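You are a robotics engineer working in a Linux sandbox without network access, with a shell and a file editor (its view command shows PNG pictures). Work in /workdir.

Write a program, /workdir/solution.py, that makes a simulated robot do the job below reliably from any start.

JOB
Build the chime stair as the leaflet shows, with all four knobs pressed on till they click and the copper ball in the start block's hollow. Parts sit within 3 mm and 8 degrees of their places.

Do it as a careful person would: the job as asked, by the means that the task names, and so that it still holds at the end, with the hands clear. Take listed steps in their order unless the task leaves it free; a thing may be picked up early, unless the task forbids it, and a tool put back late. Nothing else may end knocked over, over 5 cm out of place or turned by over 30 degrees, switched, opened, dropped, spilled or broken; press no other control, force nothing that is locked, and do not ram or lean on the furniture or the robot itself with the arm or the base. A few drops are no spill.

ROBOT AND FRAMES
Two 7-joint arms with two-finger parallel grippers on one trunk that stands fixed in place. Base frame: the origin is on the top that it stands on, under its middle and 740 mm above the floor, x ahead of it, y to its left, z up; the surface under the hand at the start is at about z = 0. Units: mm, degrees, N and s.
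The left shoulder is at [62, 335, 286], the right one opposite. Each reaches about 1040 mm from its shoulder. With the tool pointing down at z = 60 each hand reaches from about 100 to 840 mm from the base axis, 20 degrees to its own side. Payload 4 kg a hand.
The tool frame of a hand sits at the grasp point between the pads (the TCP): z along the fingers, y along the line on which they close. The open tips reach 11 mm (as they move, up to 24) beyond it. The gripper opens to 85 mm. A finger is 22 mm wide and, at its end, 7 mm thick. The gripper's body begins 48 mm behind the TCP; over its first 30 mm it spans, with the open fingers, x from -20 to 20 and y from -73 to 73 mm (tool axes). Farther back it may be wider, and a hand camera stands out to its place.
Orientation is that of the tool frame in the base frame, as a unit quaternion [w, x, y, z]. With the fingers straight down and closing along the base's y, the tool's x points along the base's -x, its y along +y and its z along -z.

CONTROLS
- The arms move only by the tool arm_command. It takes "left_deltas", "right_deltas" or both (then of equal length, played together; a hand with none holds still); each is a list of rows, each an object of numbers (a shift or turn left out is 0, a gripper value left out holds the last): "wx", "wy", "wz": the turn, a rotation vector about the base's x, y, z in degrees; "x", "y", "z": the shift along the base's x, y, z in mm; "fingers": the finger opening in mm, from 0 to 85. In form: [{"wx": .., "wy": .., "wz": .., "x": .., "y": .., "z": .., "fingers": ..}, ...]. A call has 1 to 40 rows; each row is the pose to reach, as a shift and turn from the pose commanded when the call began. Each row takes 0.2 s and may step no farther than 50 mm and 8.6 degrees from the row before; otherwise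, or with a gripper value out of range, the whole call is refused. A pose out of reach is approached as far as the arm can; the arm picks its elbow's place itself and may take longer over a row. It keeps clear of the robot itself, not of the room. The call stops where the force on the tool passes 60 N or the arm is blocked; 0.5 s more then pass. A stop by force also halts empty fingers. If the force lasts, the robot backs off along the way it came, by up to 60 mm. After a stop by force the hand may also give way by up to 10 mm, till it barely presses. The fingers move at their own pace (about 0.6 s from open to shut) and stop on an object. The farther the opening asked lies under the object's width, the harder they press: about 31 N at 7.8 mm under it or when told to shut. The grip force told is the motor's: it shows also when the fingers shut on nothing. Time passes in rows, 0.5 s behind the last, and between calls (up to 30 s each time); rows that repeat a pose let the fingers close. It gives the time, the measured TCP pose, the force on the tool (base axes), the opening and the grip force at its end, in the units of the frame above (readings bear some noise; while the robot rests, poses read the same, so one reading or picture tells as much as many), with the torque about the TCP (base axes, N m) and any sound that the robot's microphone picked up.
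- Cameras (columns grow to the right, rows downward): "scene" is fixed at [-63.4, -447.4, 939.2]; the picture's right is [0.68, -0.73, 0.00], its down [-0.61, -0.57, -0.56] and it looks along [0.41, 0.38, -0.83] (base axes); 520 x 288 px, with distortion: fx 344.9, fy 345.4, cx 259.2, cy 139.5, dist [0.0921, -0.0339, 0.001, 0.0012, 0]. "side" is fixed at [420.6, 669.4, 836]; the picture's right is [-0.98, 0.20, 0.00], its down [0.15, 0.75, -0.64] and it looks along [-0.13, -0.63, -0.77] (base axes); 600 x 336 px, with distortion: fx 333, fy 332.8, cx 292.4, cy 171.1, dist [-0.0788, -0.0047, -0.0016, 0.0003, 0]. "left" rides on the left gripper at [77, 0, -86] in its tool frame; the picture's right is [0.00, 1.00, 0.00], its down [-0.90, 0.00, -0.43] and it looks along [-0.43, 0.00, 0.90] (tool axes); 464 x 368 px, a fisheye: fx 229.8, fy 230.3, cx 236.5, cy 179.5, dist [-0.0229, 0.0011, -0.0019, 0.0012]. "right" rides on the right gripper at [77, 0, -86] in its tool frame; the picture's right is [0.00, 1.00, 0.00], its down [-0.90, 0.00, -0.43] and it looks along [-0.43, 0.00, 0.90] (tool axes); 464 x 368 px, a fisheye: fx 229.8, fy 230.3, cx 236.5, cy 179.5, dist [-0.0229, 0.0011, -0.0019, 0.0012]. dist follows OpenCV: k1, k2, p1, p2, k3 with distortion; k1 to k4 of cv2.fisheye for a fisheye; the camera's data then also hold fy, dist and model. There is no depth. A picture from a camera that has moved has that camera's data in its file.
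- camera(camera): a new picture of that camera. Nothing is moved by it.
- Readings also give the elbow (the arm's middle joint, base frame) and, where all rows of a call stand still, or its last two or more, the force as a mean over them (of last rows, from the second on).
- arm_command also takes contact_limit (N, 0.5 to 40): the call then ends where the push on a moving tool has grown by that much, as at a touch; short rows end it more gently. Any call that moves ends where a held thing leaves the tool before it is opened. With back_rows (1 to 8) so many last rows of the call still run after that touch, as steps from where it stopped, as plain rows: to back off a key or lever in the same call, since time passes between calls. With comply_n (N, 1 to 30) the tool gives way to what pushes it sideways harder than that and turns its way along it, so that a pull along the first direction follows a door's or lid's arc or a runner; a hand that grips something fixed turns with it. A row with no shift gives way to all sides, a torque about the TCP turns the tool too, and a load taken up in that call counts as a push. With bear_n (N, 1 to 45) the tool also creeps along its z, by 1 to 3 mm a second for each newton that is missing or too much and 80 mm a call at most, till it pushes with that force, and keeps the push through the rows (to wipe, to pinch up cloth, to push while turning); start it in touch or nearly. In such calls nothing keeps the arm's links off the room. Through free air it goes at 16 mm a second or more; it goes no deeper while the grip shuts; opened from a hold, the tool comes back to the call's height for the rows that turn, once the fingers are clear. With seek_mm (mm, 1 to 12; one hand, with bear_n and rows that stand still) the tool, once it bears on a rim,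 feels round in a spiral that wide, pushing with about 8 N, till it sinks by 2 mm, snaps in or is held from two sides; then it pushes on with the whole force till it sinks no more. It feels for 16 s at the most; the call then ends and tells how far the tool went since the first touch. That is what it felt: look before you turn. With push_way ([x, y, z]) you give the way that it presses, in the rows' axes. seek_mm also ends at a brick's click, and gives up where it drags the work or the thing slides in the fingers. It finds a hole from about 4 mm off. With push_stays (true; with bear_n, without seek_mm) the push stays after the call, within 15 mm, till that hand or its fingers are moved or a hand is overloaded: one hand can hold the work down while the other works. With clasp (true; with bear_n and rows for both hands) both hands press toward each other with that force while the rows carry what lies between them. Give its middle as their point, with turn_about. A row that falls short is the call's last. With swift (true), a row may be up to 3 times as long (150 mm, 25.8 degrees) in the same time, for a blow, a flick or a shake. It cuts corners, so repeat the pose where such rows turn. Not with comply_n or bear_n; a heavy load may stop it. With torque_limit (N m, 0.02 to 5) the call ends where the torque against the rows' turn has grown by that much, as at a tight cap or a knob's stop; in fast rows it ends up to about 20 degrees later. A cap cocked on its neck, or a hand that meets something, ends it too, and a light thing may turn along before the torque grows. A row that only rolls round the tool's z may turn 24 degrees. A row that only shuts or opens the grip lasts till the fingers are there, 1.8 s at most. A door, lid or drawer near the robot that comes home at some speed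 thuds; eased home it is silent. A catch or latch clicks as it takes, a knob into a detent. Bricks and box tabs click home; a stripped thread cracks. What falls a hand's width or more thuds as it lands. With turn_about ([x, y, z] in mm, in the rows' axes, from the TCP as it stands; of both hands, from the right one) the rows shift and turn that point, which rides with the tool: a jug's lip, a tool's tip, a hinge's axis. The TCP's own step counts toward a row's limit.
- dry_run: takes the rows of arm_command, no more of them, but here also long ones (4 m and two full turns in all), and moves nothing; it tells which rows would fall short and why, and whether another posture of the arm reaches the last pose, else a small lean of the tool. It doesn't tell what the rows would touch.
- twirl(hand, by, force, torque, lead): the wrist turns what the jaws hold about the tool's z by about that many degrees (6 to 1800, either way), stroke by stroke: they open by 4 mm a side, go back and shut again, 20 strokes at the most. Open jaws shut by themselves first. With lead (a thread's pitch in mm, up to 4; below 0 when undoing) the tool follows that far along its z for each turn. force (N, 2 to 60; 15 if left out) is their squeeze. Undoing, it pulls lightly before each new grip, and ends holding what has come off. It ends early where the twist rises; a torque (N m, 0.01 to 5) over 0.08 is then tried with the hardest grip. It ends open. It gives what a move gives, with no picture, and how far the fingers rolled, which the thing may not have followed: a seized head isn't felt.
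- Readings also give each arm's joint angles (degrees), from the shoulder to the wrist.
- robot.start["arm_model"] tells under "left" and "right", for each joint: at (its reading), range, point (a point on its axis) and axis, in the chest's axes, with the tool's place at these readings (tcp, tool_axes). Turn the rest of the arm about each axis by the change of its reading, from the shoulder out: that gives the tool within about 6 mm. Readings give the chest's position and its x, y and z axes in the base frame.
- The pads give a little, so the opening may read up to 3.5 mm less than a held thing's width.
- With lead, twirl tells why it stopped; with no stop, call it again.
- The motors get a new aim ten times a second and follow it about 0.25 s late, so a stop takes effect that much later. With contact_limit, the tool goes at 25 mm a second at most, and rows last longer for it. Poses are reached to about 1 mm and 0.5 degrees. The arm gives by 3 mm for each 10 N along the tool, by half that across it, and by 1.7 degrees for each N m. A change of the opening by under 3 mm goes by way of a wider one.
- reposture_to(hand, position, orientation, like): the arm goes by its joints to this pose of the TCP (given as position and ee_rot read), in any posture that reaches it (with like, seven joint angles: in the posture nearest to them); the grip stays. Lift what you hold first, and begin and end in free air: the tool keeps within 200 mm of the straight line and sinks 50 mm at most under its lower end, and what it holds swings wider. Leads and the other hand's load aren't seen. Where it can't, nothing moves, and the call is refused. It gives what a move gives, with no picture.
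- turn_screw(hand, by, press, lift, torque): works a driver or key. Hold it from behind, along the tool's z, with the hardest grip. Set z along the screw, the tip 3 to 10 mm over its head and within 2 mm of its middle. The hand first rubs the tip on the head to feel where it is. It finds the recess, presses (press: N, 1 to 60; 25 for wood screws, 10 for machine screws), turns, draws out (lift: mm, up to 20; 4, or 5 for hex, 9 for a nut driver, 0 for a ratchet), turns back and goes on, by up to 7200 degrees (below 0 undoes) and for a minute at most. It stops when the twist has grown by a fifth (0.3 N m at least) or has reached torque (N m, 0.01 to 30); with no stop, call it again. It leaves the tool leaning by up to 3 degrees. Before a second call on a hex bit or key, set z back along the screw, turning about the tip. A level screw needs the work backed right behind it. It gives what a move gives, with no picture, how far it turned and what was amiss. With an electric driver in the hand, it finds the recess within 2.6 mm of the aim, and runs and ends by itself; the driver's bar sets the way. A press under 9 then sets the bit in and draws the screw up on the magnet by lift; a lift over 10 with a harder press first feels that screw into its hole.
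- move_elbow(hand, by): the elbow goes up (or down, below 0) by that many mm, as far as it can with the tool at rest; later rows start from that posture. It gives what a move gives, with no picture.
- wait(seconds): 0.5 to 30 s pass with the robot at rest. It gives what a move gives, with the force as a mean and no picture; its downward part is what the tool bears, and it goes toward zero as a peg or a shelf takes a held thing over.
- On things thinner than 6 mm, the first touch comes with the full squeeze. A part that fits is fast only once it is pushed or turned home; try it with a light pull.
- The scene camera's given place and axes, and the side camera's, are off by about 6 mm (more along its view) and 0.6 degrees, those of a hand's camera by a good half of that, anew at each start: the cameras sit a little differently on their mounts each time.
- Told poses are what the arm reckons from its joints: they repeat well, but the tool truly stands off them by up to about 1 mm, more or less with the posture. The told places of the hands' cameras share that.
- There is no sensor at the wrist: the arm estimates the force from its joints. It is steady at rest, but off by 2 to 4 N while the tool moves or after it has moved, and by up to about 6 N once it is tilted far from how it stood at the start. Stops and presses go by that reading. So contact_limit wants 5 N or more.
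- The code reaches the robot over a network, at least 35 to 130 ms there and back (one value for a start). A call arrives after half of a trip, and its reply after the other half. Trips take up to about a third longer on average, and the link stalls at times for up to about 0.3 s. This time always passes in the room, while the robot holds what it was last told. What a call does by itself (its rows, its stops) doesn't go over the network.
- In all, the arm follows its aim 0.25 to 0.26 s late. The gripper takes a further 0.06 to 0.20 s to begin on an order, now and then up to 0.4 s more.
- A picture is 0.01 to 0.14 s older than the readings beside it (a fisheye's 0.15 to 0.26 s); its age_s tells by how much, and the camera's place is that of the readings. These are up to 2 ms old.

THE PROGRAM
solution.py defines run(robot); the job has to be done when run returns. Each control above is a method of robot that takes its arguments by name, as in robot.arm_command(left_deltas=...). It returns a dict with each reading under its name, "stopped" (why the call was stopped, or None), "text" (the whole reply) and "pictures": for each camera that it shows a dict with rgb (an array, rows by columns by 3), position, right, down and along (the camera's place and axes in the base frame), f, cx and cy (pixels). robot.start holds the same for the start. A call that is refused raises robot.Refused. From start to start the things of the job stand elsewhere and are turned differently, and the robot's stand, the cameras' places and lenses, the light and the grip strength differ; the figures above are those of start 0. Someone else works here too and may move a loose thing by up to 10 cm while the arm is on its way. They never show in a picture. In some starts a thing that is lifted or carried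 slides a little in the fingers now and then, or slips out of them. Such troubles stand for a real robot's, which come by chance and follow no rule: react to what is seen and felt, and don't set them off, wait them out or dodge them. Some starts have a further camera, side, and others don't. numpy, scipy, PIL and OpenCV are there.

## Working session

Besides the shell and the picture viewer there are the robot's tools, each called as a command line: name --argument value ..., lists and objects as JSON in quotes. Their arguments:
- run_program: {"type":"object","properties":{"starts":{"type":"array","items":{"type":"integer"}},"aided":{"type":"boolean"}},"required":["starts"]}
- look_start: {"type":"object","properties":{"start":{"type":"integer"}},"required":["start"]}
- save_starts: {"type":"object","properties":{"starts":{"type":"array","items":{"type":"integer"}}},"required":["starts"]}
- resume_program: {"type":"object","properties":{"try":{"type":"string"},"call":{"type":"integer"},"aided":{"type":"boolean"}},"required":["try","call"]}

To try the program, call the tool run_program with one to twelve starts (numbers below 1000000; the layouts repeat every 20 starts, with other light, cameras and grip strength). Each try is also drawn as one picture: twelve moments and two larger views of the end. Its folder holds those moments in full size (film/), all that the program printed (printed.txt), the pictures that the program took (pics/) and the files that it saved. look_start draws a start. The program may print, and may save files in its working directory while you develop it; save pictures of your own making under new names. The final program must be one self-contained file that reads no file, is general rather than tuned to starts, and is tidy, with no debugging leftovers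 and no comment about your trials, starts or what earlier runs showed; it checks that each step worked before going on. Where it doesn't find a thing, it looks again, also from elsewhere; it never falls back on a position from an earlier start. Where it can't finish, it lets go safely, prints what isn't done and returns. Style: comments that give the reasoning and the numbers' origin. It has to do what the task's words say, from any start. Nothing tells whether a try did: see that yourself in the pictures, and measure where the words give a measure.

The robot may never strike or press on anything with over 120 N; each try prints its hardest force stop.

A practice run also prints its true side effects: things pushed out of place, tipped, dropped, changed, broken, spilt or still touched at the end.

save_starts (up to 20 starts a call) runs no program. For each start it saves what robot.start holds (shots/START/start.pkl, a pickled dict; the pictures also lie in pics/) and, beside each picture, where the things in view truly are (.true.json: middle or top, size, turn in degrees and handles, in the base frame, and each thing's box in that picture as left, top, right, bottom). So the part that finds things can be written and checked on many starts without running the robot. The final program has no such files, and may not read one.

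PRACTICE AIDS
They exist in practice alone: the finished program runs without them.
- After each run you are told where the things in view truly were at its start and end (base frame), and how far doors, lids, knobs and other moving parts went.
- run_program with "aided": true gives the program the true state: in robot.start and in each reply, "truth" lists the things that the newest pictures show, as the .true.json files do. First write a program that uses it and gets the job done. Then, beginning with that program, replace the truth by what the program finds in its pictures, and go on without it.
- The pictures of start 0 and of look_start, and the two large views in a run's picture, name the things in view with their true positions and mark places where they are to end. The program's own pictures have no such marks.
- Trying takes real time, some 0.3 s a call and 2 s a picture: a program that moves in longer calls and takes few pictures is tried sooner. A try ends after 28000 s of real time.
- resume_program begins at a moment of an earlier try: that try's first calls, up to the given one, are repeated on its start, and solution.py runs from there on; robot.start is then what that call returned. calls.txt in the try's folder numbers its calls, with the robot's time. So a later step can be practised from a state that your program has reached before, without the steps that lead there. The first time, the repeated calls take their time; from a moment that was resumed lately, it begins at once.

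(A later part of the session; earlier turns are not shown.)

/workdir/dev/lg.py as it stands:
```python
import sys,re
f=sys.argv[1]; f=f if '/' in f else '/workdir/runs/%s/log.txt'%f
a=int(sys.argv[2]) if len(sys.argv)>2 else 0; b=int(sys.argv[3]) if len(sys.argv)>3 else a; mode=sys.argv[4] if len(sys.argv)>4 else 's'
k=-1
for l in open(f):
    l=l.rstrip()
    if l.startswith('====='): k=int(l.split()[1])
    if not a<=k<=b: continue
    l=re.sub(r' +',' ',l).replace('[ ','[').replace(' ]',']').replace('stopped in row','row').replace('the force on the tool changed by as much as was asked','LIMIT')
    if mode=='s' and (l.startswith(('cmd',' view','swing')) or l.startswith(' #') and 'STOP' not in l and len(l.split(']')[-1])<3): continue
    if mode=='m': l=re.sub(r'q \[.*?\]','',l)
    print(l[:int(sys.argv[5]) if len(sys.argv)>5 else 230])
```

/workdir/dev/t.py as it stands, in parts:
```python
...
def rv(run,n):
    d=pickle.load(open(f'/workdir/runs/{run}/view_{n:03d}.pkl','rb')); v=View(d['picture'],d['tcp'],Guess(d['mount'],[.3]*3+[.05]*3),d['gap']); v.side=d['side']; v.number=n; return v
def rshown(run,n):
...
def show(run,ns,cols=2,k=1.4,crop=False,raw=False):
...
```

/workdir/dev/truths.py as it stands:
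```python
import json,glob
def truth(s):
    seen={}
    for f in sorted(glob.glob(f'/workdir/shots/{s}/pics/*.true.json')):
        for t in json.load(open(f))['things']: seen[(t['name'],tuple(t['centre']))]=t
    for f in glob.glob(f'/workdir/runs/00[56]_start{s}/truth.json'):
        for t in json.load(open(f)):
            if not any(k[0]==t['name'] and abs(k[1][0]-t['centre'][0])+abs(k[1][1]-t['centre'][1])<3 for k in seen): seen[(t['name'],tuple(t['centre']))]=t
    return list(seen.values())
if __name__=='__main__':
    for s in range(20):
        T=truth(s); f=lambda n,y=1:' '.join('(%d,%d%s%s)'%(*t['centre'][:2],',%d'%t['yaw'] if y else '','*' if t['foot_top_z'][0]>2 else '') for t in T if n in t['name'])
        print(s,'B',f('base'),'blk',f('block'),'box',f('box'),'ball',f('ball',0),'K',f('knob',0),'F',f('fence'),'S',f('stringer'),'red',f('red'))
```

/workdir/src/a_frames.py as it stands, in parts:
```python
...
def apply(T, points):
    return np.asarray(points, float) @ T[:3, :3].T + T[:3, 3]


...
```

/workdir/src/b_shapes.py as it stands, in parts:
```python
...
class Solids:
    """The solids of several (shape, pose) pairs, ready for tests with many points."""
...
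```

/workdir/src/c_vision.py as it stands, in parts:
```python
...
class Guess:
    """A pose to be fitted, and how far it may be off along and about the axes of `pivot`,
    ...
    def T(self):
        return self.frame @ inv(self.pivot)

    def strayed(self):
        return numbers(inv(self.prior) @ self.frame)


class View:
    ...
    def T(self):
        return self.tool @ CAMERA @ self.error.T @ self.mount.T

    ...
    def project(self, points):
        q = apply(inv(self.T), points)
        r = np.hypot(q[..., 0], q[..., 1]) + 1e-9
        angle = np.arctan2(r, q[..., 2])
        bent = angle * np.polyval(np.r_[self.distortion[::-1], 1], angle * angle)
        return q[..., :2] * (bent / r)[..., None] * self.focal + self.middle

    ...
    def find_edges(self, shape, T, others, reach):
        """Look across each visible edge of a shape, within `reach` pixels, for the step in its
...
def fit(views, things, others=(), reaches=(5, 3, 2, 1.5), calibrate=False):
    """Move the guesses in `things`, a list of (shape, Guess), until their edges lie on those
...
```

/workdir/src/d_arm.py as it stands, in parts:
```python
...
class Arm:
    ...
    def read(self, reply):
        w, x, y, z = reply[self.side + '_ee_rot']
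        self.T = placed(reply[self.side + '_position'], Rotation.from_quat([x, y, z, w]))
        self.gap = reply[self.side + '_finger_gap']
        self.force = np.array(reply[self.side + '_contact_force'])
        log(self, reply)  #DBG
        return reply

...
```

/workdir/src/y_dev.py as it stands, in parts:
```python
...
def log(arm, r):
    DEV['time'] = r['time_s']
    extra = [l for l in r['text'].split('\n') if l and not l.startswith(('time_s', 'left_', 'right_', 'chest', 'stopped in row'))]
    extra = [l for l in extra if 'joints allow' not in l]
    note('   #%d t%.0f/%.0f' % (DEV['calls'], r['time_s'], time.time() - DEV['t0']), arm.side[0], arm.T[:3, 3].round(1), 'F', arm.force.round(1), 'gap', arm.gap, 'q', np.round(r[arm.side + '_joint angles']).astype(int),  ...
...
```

View /workdir/pics/a.png

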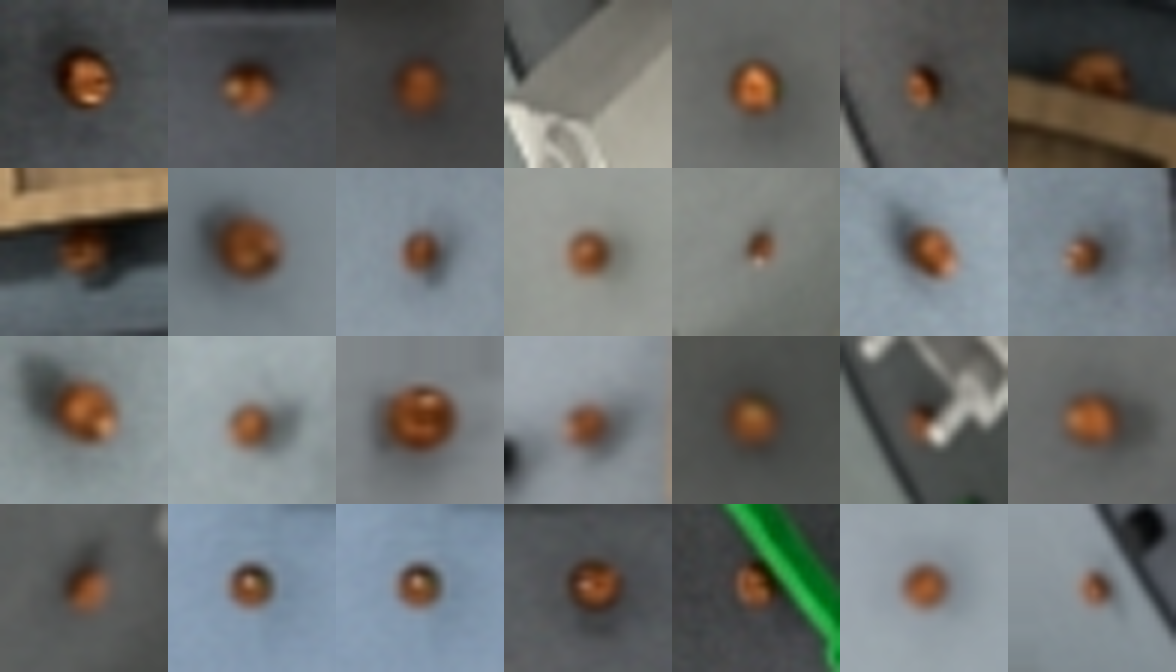

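```bash
cd /workdir; for r in 0 8 10; do python3 dev/lg.py 007_start$r 0 3 s | awk '/^line_up/{n++; if(n%2==0)next} /^inspect/{m++; if(m%2==0)next} /^sight/{next} {print}' | cut -c1-170 | sed 's/work \[[^]]*\]//' ; done | head -90
```

```text
===== 0 stringer call 31 t 81.1
plan stringer left 1.1 [-13.5 0. 48.34 180. 0. 0.] (0, 0) None
line_up [0.93 0.55]  load [0.09 0.3 -0.2 0.03 0.12 -0.07] off [-0.1 -0.52 36.47 0.25 -0.08 -0.05]
line_up [0.94 0.77]  load [0.01 0.03 -0.06 0.01 0.02 -0.01] off [-0.17 0.61 11.82 0.23 -0.11 0.34]
aligned [0.21 -0.55 8. -0.54 -0.04 -0.24]
 #52 t142/254 l [287.8 2.9 64.4] F [1.4 0.8 2.5] gap 12.0 q [53 33 -2 114 1 33 25] STOP row 10 (left hand): LIMIT; the
descended [0.44 -0.19 0.22 -0.47 -0.13 -0.24]
inspect stringer 0.79 [0.07 -0.02 0.12 0.12 0.05 -0.1] 
===== 1 stringer call 56 t 146.1
plan stringer left 0.7 [-13.5 0. 48.34 180. 0. 0.] (0, 0) None
line_up [0.88 0.65]  load [-0.06 0.26 8.18 0.02 -0.14 -0.07] off [-0.59 -0.16 27.95 0.04 0.24 0.03]
line_up [0.85 0.81]  load [-0.47 0.29 7.87 -0.02 0.36 0.02] off [-0.24 0.09 4.1 -0.1 -0.42 0.06]
aligned [0.13 -0.14 7.85 0.08 -0.23 0.02]
 #83 t183/306 l [359.9 9.5 73.5] F [1.3 -1.1 2.2] gap 12.0 q [45 35 -1 108 -1 36 45] STOP row 6 (left hand): LIMIT; the c
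descended [0.83 0.16 7.25 0.08 -0.23 0.02]
sought [-0.52 0.59 6.05 -0.5 0.17 0.99]
inspect stringer 0.8 [-0.49 -0.01 0.05 0.17 -0.03 0.11] 
===== 2 purple bar call 88 t 205.0
plan purple bar left 4.0 [0. -5.9 24.53 -119.27 119.27 15.7] -15 None
line_up [0.79 0.84]  load [-0.29 0.15 1.08 0.03 -0.38 0.02] off [-0.58 0.13 39.31 -0.31 -0.09 0.15]
line_up [0.79 0.84]  load [-0.55 0.05 1.04 0. -0.5 -0.03] off [-0.18 -0.81 14.76 -0.48 -0.07 -0.32]
aligned [0.17 -0.04 11.88 -0.14 0.36 0.02]
descended [0.06 -0.19 -0.71 -0.25 0.37 0.02]
inspect purple bar 0.86 [0.07 -1.9 -2.45 0.51 0.05 0.08] 
===== 3 blue bar call 119 t 246.4
plan blue bar right 1.0 [0. 0. 24.05 127.28 -127.28 -0.] 0 None
line_up [0.74 0.77]  load [-0.5 -0.02 2.27 -0. -0.46 0.21] off [0.2 -0.89 37.58 -0.28 -0.36 0.3]
line_up [0.73 0.78]  load [-0.82 0.09 1.43 -0.01 -0.77 0.04] off [-0.38 -0.96 14.14 -0.92 0.03 -0.16]
aligned [-0.22 0.19 11.88 -0.47 0. -0.23]
descended [-0.4 0.4 -0.52 -0.24 -0.01 -0.23]
inspect blue bar 0.85 [-0.44 -0.04 -2.05 -0.27 0.05 -0.16] 
===== 0 stringer call 31 t 81.3
plan stringer left 1.3 [-13.5 0. 48.34 180. 0. 0.] (0, 0) None
line_up [0.93 0.71]  load [0.19 0.19 -0.29 -0.01 -0.15 0.06] off [-0.47 -0.81 36.8 -0.1 0.31 0.2]
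line_up [0.93 0.8]  load [0.01 -0.06 -0.07 -0.01 -0.06 0.07] off [-0.44 -0.07 11.98 0.21 -0.1 0.16]
aligned [0.21 -1.09 8.3 -0.13 0.18 -0.32]
descended [0.25 -0.13 0.43 -0.02 0.06 -0.09]
inspect stringer 0.82 [0.11 0.04 0.19 0.23 -0.04 -0.12] 
===== 1 stringer call 60 t 155.7
plan stringer left 0.7 [-13.5 0. 48.34 180. 0. 0.] (0, 0) None
line_up [0.74 0.72]  load [0.23 0.15 -0.04 -0.04 -0.15 0.13] off [-0.12 -0.08 36.41 -0.12 0.01 -0.06]
line_up [0.74 0.81]  load [0.02 -0.08 -0.01 -0.01 0.04 0.08] off [-0.3 0. 11.32 -0.11 -0.07 -0.07]
aligned [0.14 0.57 8.45 -0.08 -0.2 -0.05]
descended [0.18 -0.24 -0.14 -0.19 -0.21 -0.05]
inspect stringer 0.78 [-0.04 0.05 0.04 0.06 -0.02 -0.05] 
===== 2 purple bar call 91 t 208.0
plan purple bar left 3.9 [0. -5.9 24.53 -119.27 119.27 15.7] -15 None
line_up [0.77 0.84]  load [0.05 0.1 -0.15 0.05 0.13 0.11] off [-0.17 -0.3 40.44 0.03 -0.05 -0.45]
line_up [0.78 0.8]  load [-0.37 0.13 0.56 -0.03 -0.21 0.01] off [-0.04 0.11 14.99 -0.04 -0.3 0.03]
aligned [-0.3 0.03 11.98 -0.18 0.29 0.06]
descended [0.06 -0.18 -0.5 -0.02 0.29 0.06]
inspect purple bar 0.86 [0.13 2.31 -2.68 0.07 0.02 0.14] 
===== 3 blue bar call 122 t 250.5
plan blue bar right 1.0 [0. 0. 24.05 127.28 -127.28 -0.] 0 None
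line_up [0.68 0.73]  load [0.08 0.07 1.87 0. -1.3 0.01] off [-0.62 0.39 38.35 -1.02 0.02 -0.27]
 #143 t292/479 r [258.8 89.9 104.] F [-1.4 -0.6 -0.1] gap 12.8 q [63 34 -2 100 1 45 21] STOP row 4 (right hand): the held thing left the tool; the commanded pose is now t
line_up [0.66 0.25]  load [2.8 -1.32 -0.03 0.01 -0.5 -0.08] off [-2.14 3.39 28.72 -0.58 -0.05 0.3]
aligned [-0.16 0.07 12.12 -0.17 -0.05 0.32]
 #151 t300/493 r [262. 88.1 80.2] F [-0.4 1. 2.] gap 14.3 q [62 37 -2 101 2 42 21] STOP row 11 (right hand): LIMIT; the
descended [2.03 0.29 4.93 -0.16 -0.21 0.32]
 #152 t305/505 r [268.9 88.3 70.4] F [0.3 0.2 2.9] gap 14.3 q [67 38 1 102 5 39 17] STOP row 2 (right hand): it sank and bears again, or is held from two sides; the com t
sought [10.74 0.61 -4.82 -0.85 -4.28 0.14]
inspect blue bar 0.25 [-1.91 -0.27 0.87 0.52 -0.21 -0.22] 
===== 0 stringer call 31 t 84.2
plan stringer left 1.4 [-13.5 0. 48.34 180. 0. 0.] (0, 0) None
line_up [0.92 0.57]  load [0.19 0.29 -0.24 0.03 -0.25 -0.04] off [0.65 -0.24 36.25 0.01 0.18 0.4]
line_up [0.92 0.78]  load [-0. 0.09 -0.07 0.03 -0.13 -0.09] off [-0.64 0.45 12.09 0.07 0.18 -0.04]
aligned [0.46 0.14 8.07 0.16 -0.32 -0.09]
 #59 t152/267 l [295.4 212.6 64.6] F [-0.5 -0.9 0.4] gap 11.9 q [21 23 -6 139 6 18 56] STOP row 10 (left hand): LIMIT; the
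descended [0.1 0.47 0.4 0.16 0. -0.08]
inspect stringer 0.79 [0.25 0.2 0.26 0.01 -0.01 0.15] 
===== 1 stringer call 63 t 155.7
plan stringer left 0.9 [-13.5 0. 48.34 180. 0. 0.] (0, 0) None
line_up [0.84 0.61]  load [0.05 0.27 -0.31 0.02 -0.2 -0.03] off [-0.61 -0.12 35.63 0.08 0.1 -0.]
line_up [0.83 0.77]  load [0.01 0.03 -0.1 0. -0.08 -0.03] off [0.07 0.23 11.74 0.04 0.08 0.01]
aligned [0.07 0.1 8.5 0.13 0.11 -0.06]
 #86 t190/315 l [367.5 208.6 64.7] F [-0.8 -1.2 0.4] gap 11.9 q [20 28 -1 127 1 25 76] STOP row 10 (left hand): LIMIT; the
descended [-0.12 0.07 -0.1 0.13 0.11 -0.06]
inspect stringer 0.75 [-0.16 0.31 0.33 0.16 -0.11 -0.04] 
===== 2 purple bar call 90 t 194.1
plan purple bar left 0.4 [0. 0. 24.05 127.28 -127.28 -0.] 0 None
line_up [0.77 0.78]  load [-0.56 0.16 0.88 -0. -0.28 0.11] off [0.02 -1.05 39.56 -0.26 -0.05 -0.28]
line_up [0.75 0.78]  load [-0.28 0.03 0.83 -0. -0.74 0.05] off [0.28 -0.76 15.15 -0.71 -0.08 -0.28]
aligned [0.41 0.28 12.13 -0.05 -0.04 0.15]
descended [0.14 -0.11 -0.88 -0.05 -0.04 0.15]
inspect purple bar 0.85 [0.01 -0.61 -2.18 -0.47 0.19 0.37] 
===== 3 blue bar call 121 t 237.2
plan blue bar left 6.1 [0. -5.9 24.53 -119.27 119.27 15.7] -15 None
line_up [0.77 0.81]  load [0.79 0.26 -0.51 -0.01 0.31 -0.06] off [0.16 0.35 40.59 0.27 -0.15 0.13]
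line_up [0.78 0.82]  load [-0.3 -0.05 0.62 0.02 -0.3 -0.08] off [-0.27 -0.31 15.06 -0.39 0.37 0.2]
```

```bash
cd /workdir; grep -n -B1 -E '^(line_up|inspect|sight)' runs/007_start10/log.txt | grep view | tail -10 | tr '\n' ' '; python3 - <<'E'
exec(open('/workdir/dev/t.py').read())
show('007_start10',[21,22,24,25],cols=2,k=-600,crop=True)
E
```

```text
208-   view 21 213-   view 22 230-   view 23 236-   view 24 258-   view 25 272-   view 26 277-   view 27 296-   view 28 302-   view 29 324-   view 30 
```

View /workdir/pics/a.png

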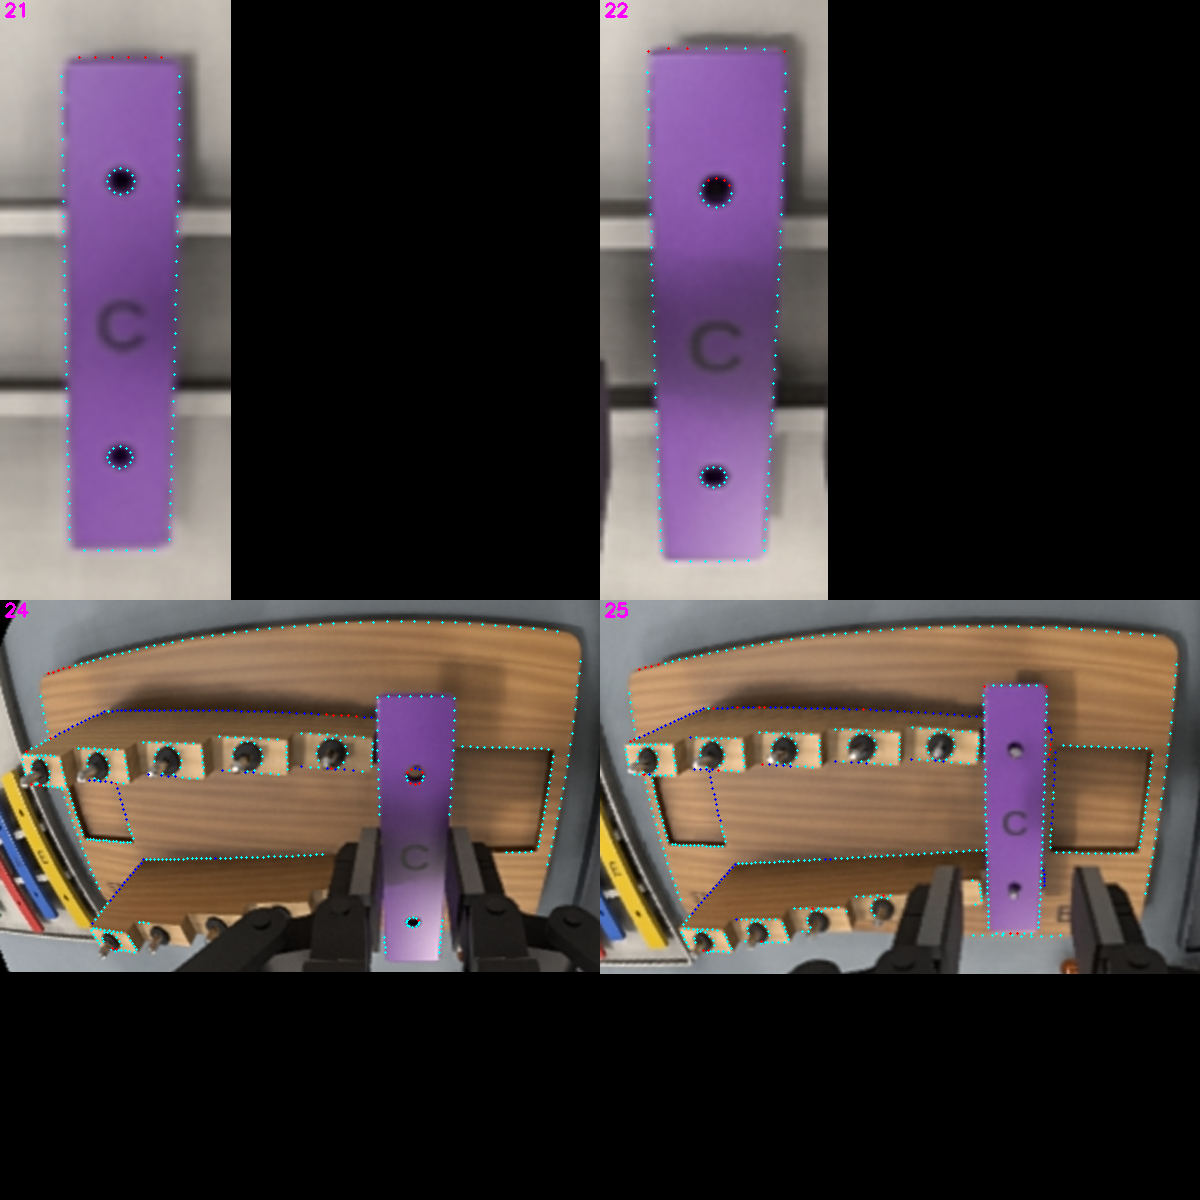

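```bash
cd /workdir; cat > /tmp/res.py <<'E'
exec(open('/workdir/dev/t.py').read())
import re
for run in ('007_start0','007_start8','007_start10'):
    L=open(f'/workdir/runs/{run}/log.txt').read().split('\n'); k=-1; last=None
    for l in L:
        if l.startswith('====='): k=int(l.split()[1])
        m=re.match(r'   view (\d+)',l)
        if m: n=int(m[1]); first=True
        if k in(2,3) and l.startswith(('sight','line_up','inspect')) and first:
            first=False; v=rv(run,n); P,O=rshown(run,n); sh,T=P[-1]; others=O+P[:-1]
            out=[]
            for mode in ('lin','log'):
                if mode=='log': v.light=np.exp(v.log*0)*100+v.log*60
                g=Guess(T,(2,2,.01,.01,.01,1)); fit([v],[(sh,g)],others,reaches=(3,2,2))
                pts,nrm,off,w=v.find_edges(sh,g.T,Solids(others),2); q=apply(inv(g.T),pts)
                mm=off/np.abs(((v.project(pts+.1*g.T[:3,0])-v.project(pts))*nrm).sum(1)/.1+1e-9)
                mm2=off/np.abs(((v.project(pts+.1*g.T[:3,1])-v.project(pts))*nrm).sum(1)/.1+1e-9)
                side=(np.abs(q[:,0])>10.9)&(w>.3)&(np.abs(q[:,1])<50); end=(np.abs(q[:,0])<10.9)&(np.abs(q[:,1])>52)&(w>.3)
                g2=Guess(g.T,(2,2,3,.01,.01,1)); fit([v],[(sh,g2)],others,reaches=(3,2,2))
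                out.append('%s side %.2f ends %.2f %.2f dz %.2f'%(mode,np.median(mm[side]),np.median(mm2[end&(q[:,1]>0)]),np.median(mm2[end&(q[:,1]<0)]),g2.strayed()[2]))
            print(run[-2:],k,n,l[:7],'z %.1f'%T[2,3],' | '.join(out))
E
python3 /tmp/res.py 2>/dev/null
```

```text
t0 2 21 sight p z 12.8 lin side -0.01 ends -0.03 -1.53 dz -0.54 | log side nan ends nan nan dz -2.17
t0 2 22 sight p z 12.9 lin side 0.01 ends 0.18 -0.07 dz -0.07 | log side nan ends nan nan dz -1.47
t0 2 23 line_up z 81.9 lin side -0.17 ends 0.08 -0.26 dz -0.19 | log side nan ends nan nan dz 0.19
t0 2 24 line_up z 57.3 lin side -0.12 ends 0.03 -0.39 dz -0.19 | log side nan ends nan nan dz 0.36
t0 2 25 inspect z 41.7 lin side -0.25 ends -0.01 -2.42 dz -3.02 | log side 1.17 ends nan nan dz 1.03
t0 3 26 sight b z 12.8 lin side -0.06 ends 0.02 -0.58 dz -0.78 | log side 0.53 ends nan nan dz -1.71
t0 3 27 sight b z 12.7 lin side -0.02 ends 0.04 -0.68 dz -0.71 | log side 0.32 ends nan nan dz -1.35
t0 3 28 line_up z 88.7 lin side -0.14 ends -0.51 nan dz -1.01 | log side 0.04 ends -0.05 nan dz -1.05
t0 3 29 line_up z 64.7 lin side -0.08 ends -0.20 nan dz -0.59 | log side 0.60 ends -0.14 nan dz 1.64
t0 3 30 inspect z 49.8 lin side -0.18 ends -0.09 -0.95 dz -1.74 | log side 1.11 ends 0.09 nan dz 4.14
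t8 2 21 sight p z 13.0 lin side 0.01 ends 0.20 -1.49 dz -0.12 | log side nan ends nan nan dz -1.64
t8 2 22 sight p z 13.1 lin side 0.03 ends 0.35 -0.03 dz 0.08 | log side nan ends nan nan dz -1.33
t8 2 23 line_up z 82.7 lin side 0.03 ends -0.66 -0.00 dz 0.03 | log side nan ends nan nan dz -0.88
t8 2 24 line_up z 57.5 lin side -0.06 ends -0.15 -0.01 dz -0.12 | log side nan ends 1.54 nan dz 0.90
t8 2 25 inspect z 42.0 lin side -0.27 ends -2.07 -0.01 dz -2.72 | log side 0.69 ends nan nan dz 0.71
t8 3 26 sight b z 12.8 lin side -0.03 ends 0.02 -0.50 dz -0.55 | log side nan ends nan nan dz -1.40
t8 3 27 sight b z 12.7 lin side -0.02 ends 0.13 -0.43 dz -0.29 | log side 0.37 ends nan nan dz -0.71
t8 3 28 line_up z 89.3 lin side -0.13 ends -0.07 nan dz -0.64 | log side -0.17 ends 0.01 nan dz -1.13
t8 3 29 line_up z 78.7 lin side -0.04 ends 0.03 nan dz 0.54 | log side nan ends -0.02 nan dz -0.01
t8 3 30 inspect z 50.4 lin side 0.33 ends -0.04 nan dz 1.15 | log side nan ends -0.04 nan dz -0.38
10 2 21 sight p z 13.0 lin side 0.05 ends 0.18 -0.92 dz 0.17 | log side nan ends nan nan dz -1.37
10 2 22 sight p z 12.8 lin side -0.05 ends 0.27 -0.24 dz -0.22 | log side nan ends nan nan dz -1.16
10 2 23 line_up z 82.1 lin side -0.02 ends -0.13 nan dz -0.31 | log side -0.01 ends nan nan dz -0.58
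10 2 24 line_up z 57.5 lin side -0.04 ends -0.09 nan dz -0.23 | log side 1.07 ends nan nan dz -0.32
10 2 25 inspect z 42.0 lin side -0.22 ends -0.07 -0.83 dz -1.79 | log side 1.28 ends nan nan dz 1.38
10 3 26 sight b z 12.7 lin side -0.07 ends -0.10 -1.11 dz -0.96 | log side 0.15 ends nan nan dz -0.97
10 3 27 sight b z 12.9 lin side -0.08 ends -0.01 0.07 dz -0.06 | log side 0.27 ends nan nan dz -0.12
10 3 28 line_up z 90.1 lin side -0.07 ends 0.06 0.03 dz 0.07 | log side -0.17 ends -0.09 nan dz -0.57
10 3 29 line_up z 65.4 lin side -0.07 ends 0.02 -0.02 dz -0.13 | log side 0.18 ends 0.01 nan dz 0.20
10 3 30 inspect z 49.9 lin side -0.20 ends -0.06 -1.93 dz -2.42 | log side 0.80 ends 0.03 nan dz 2.31
```

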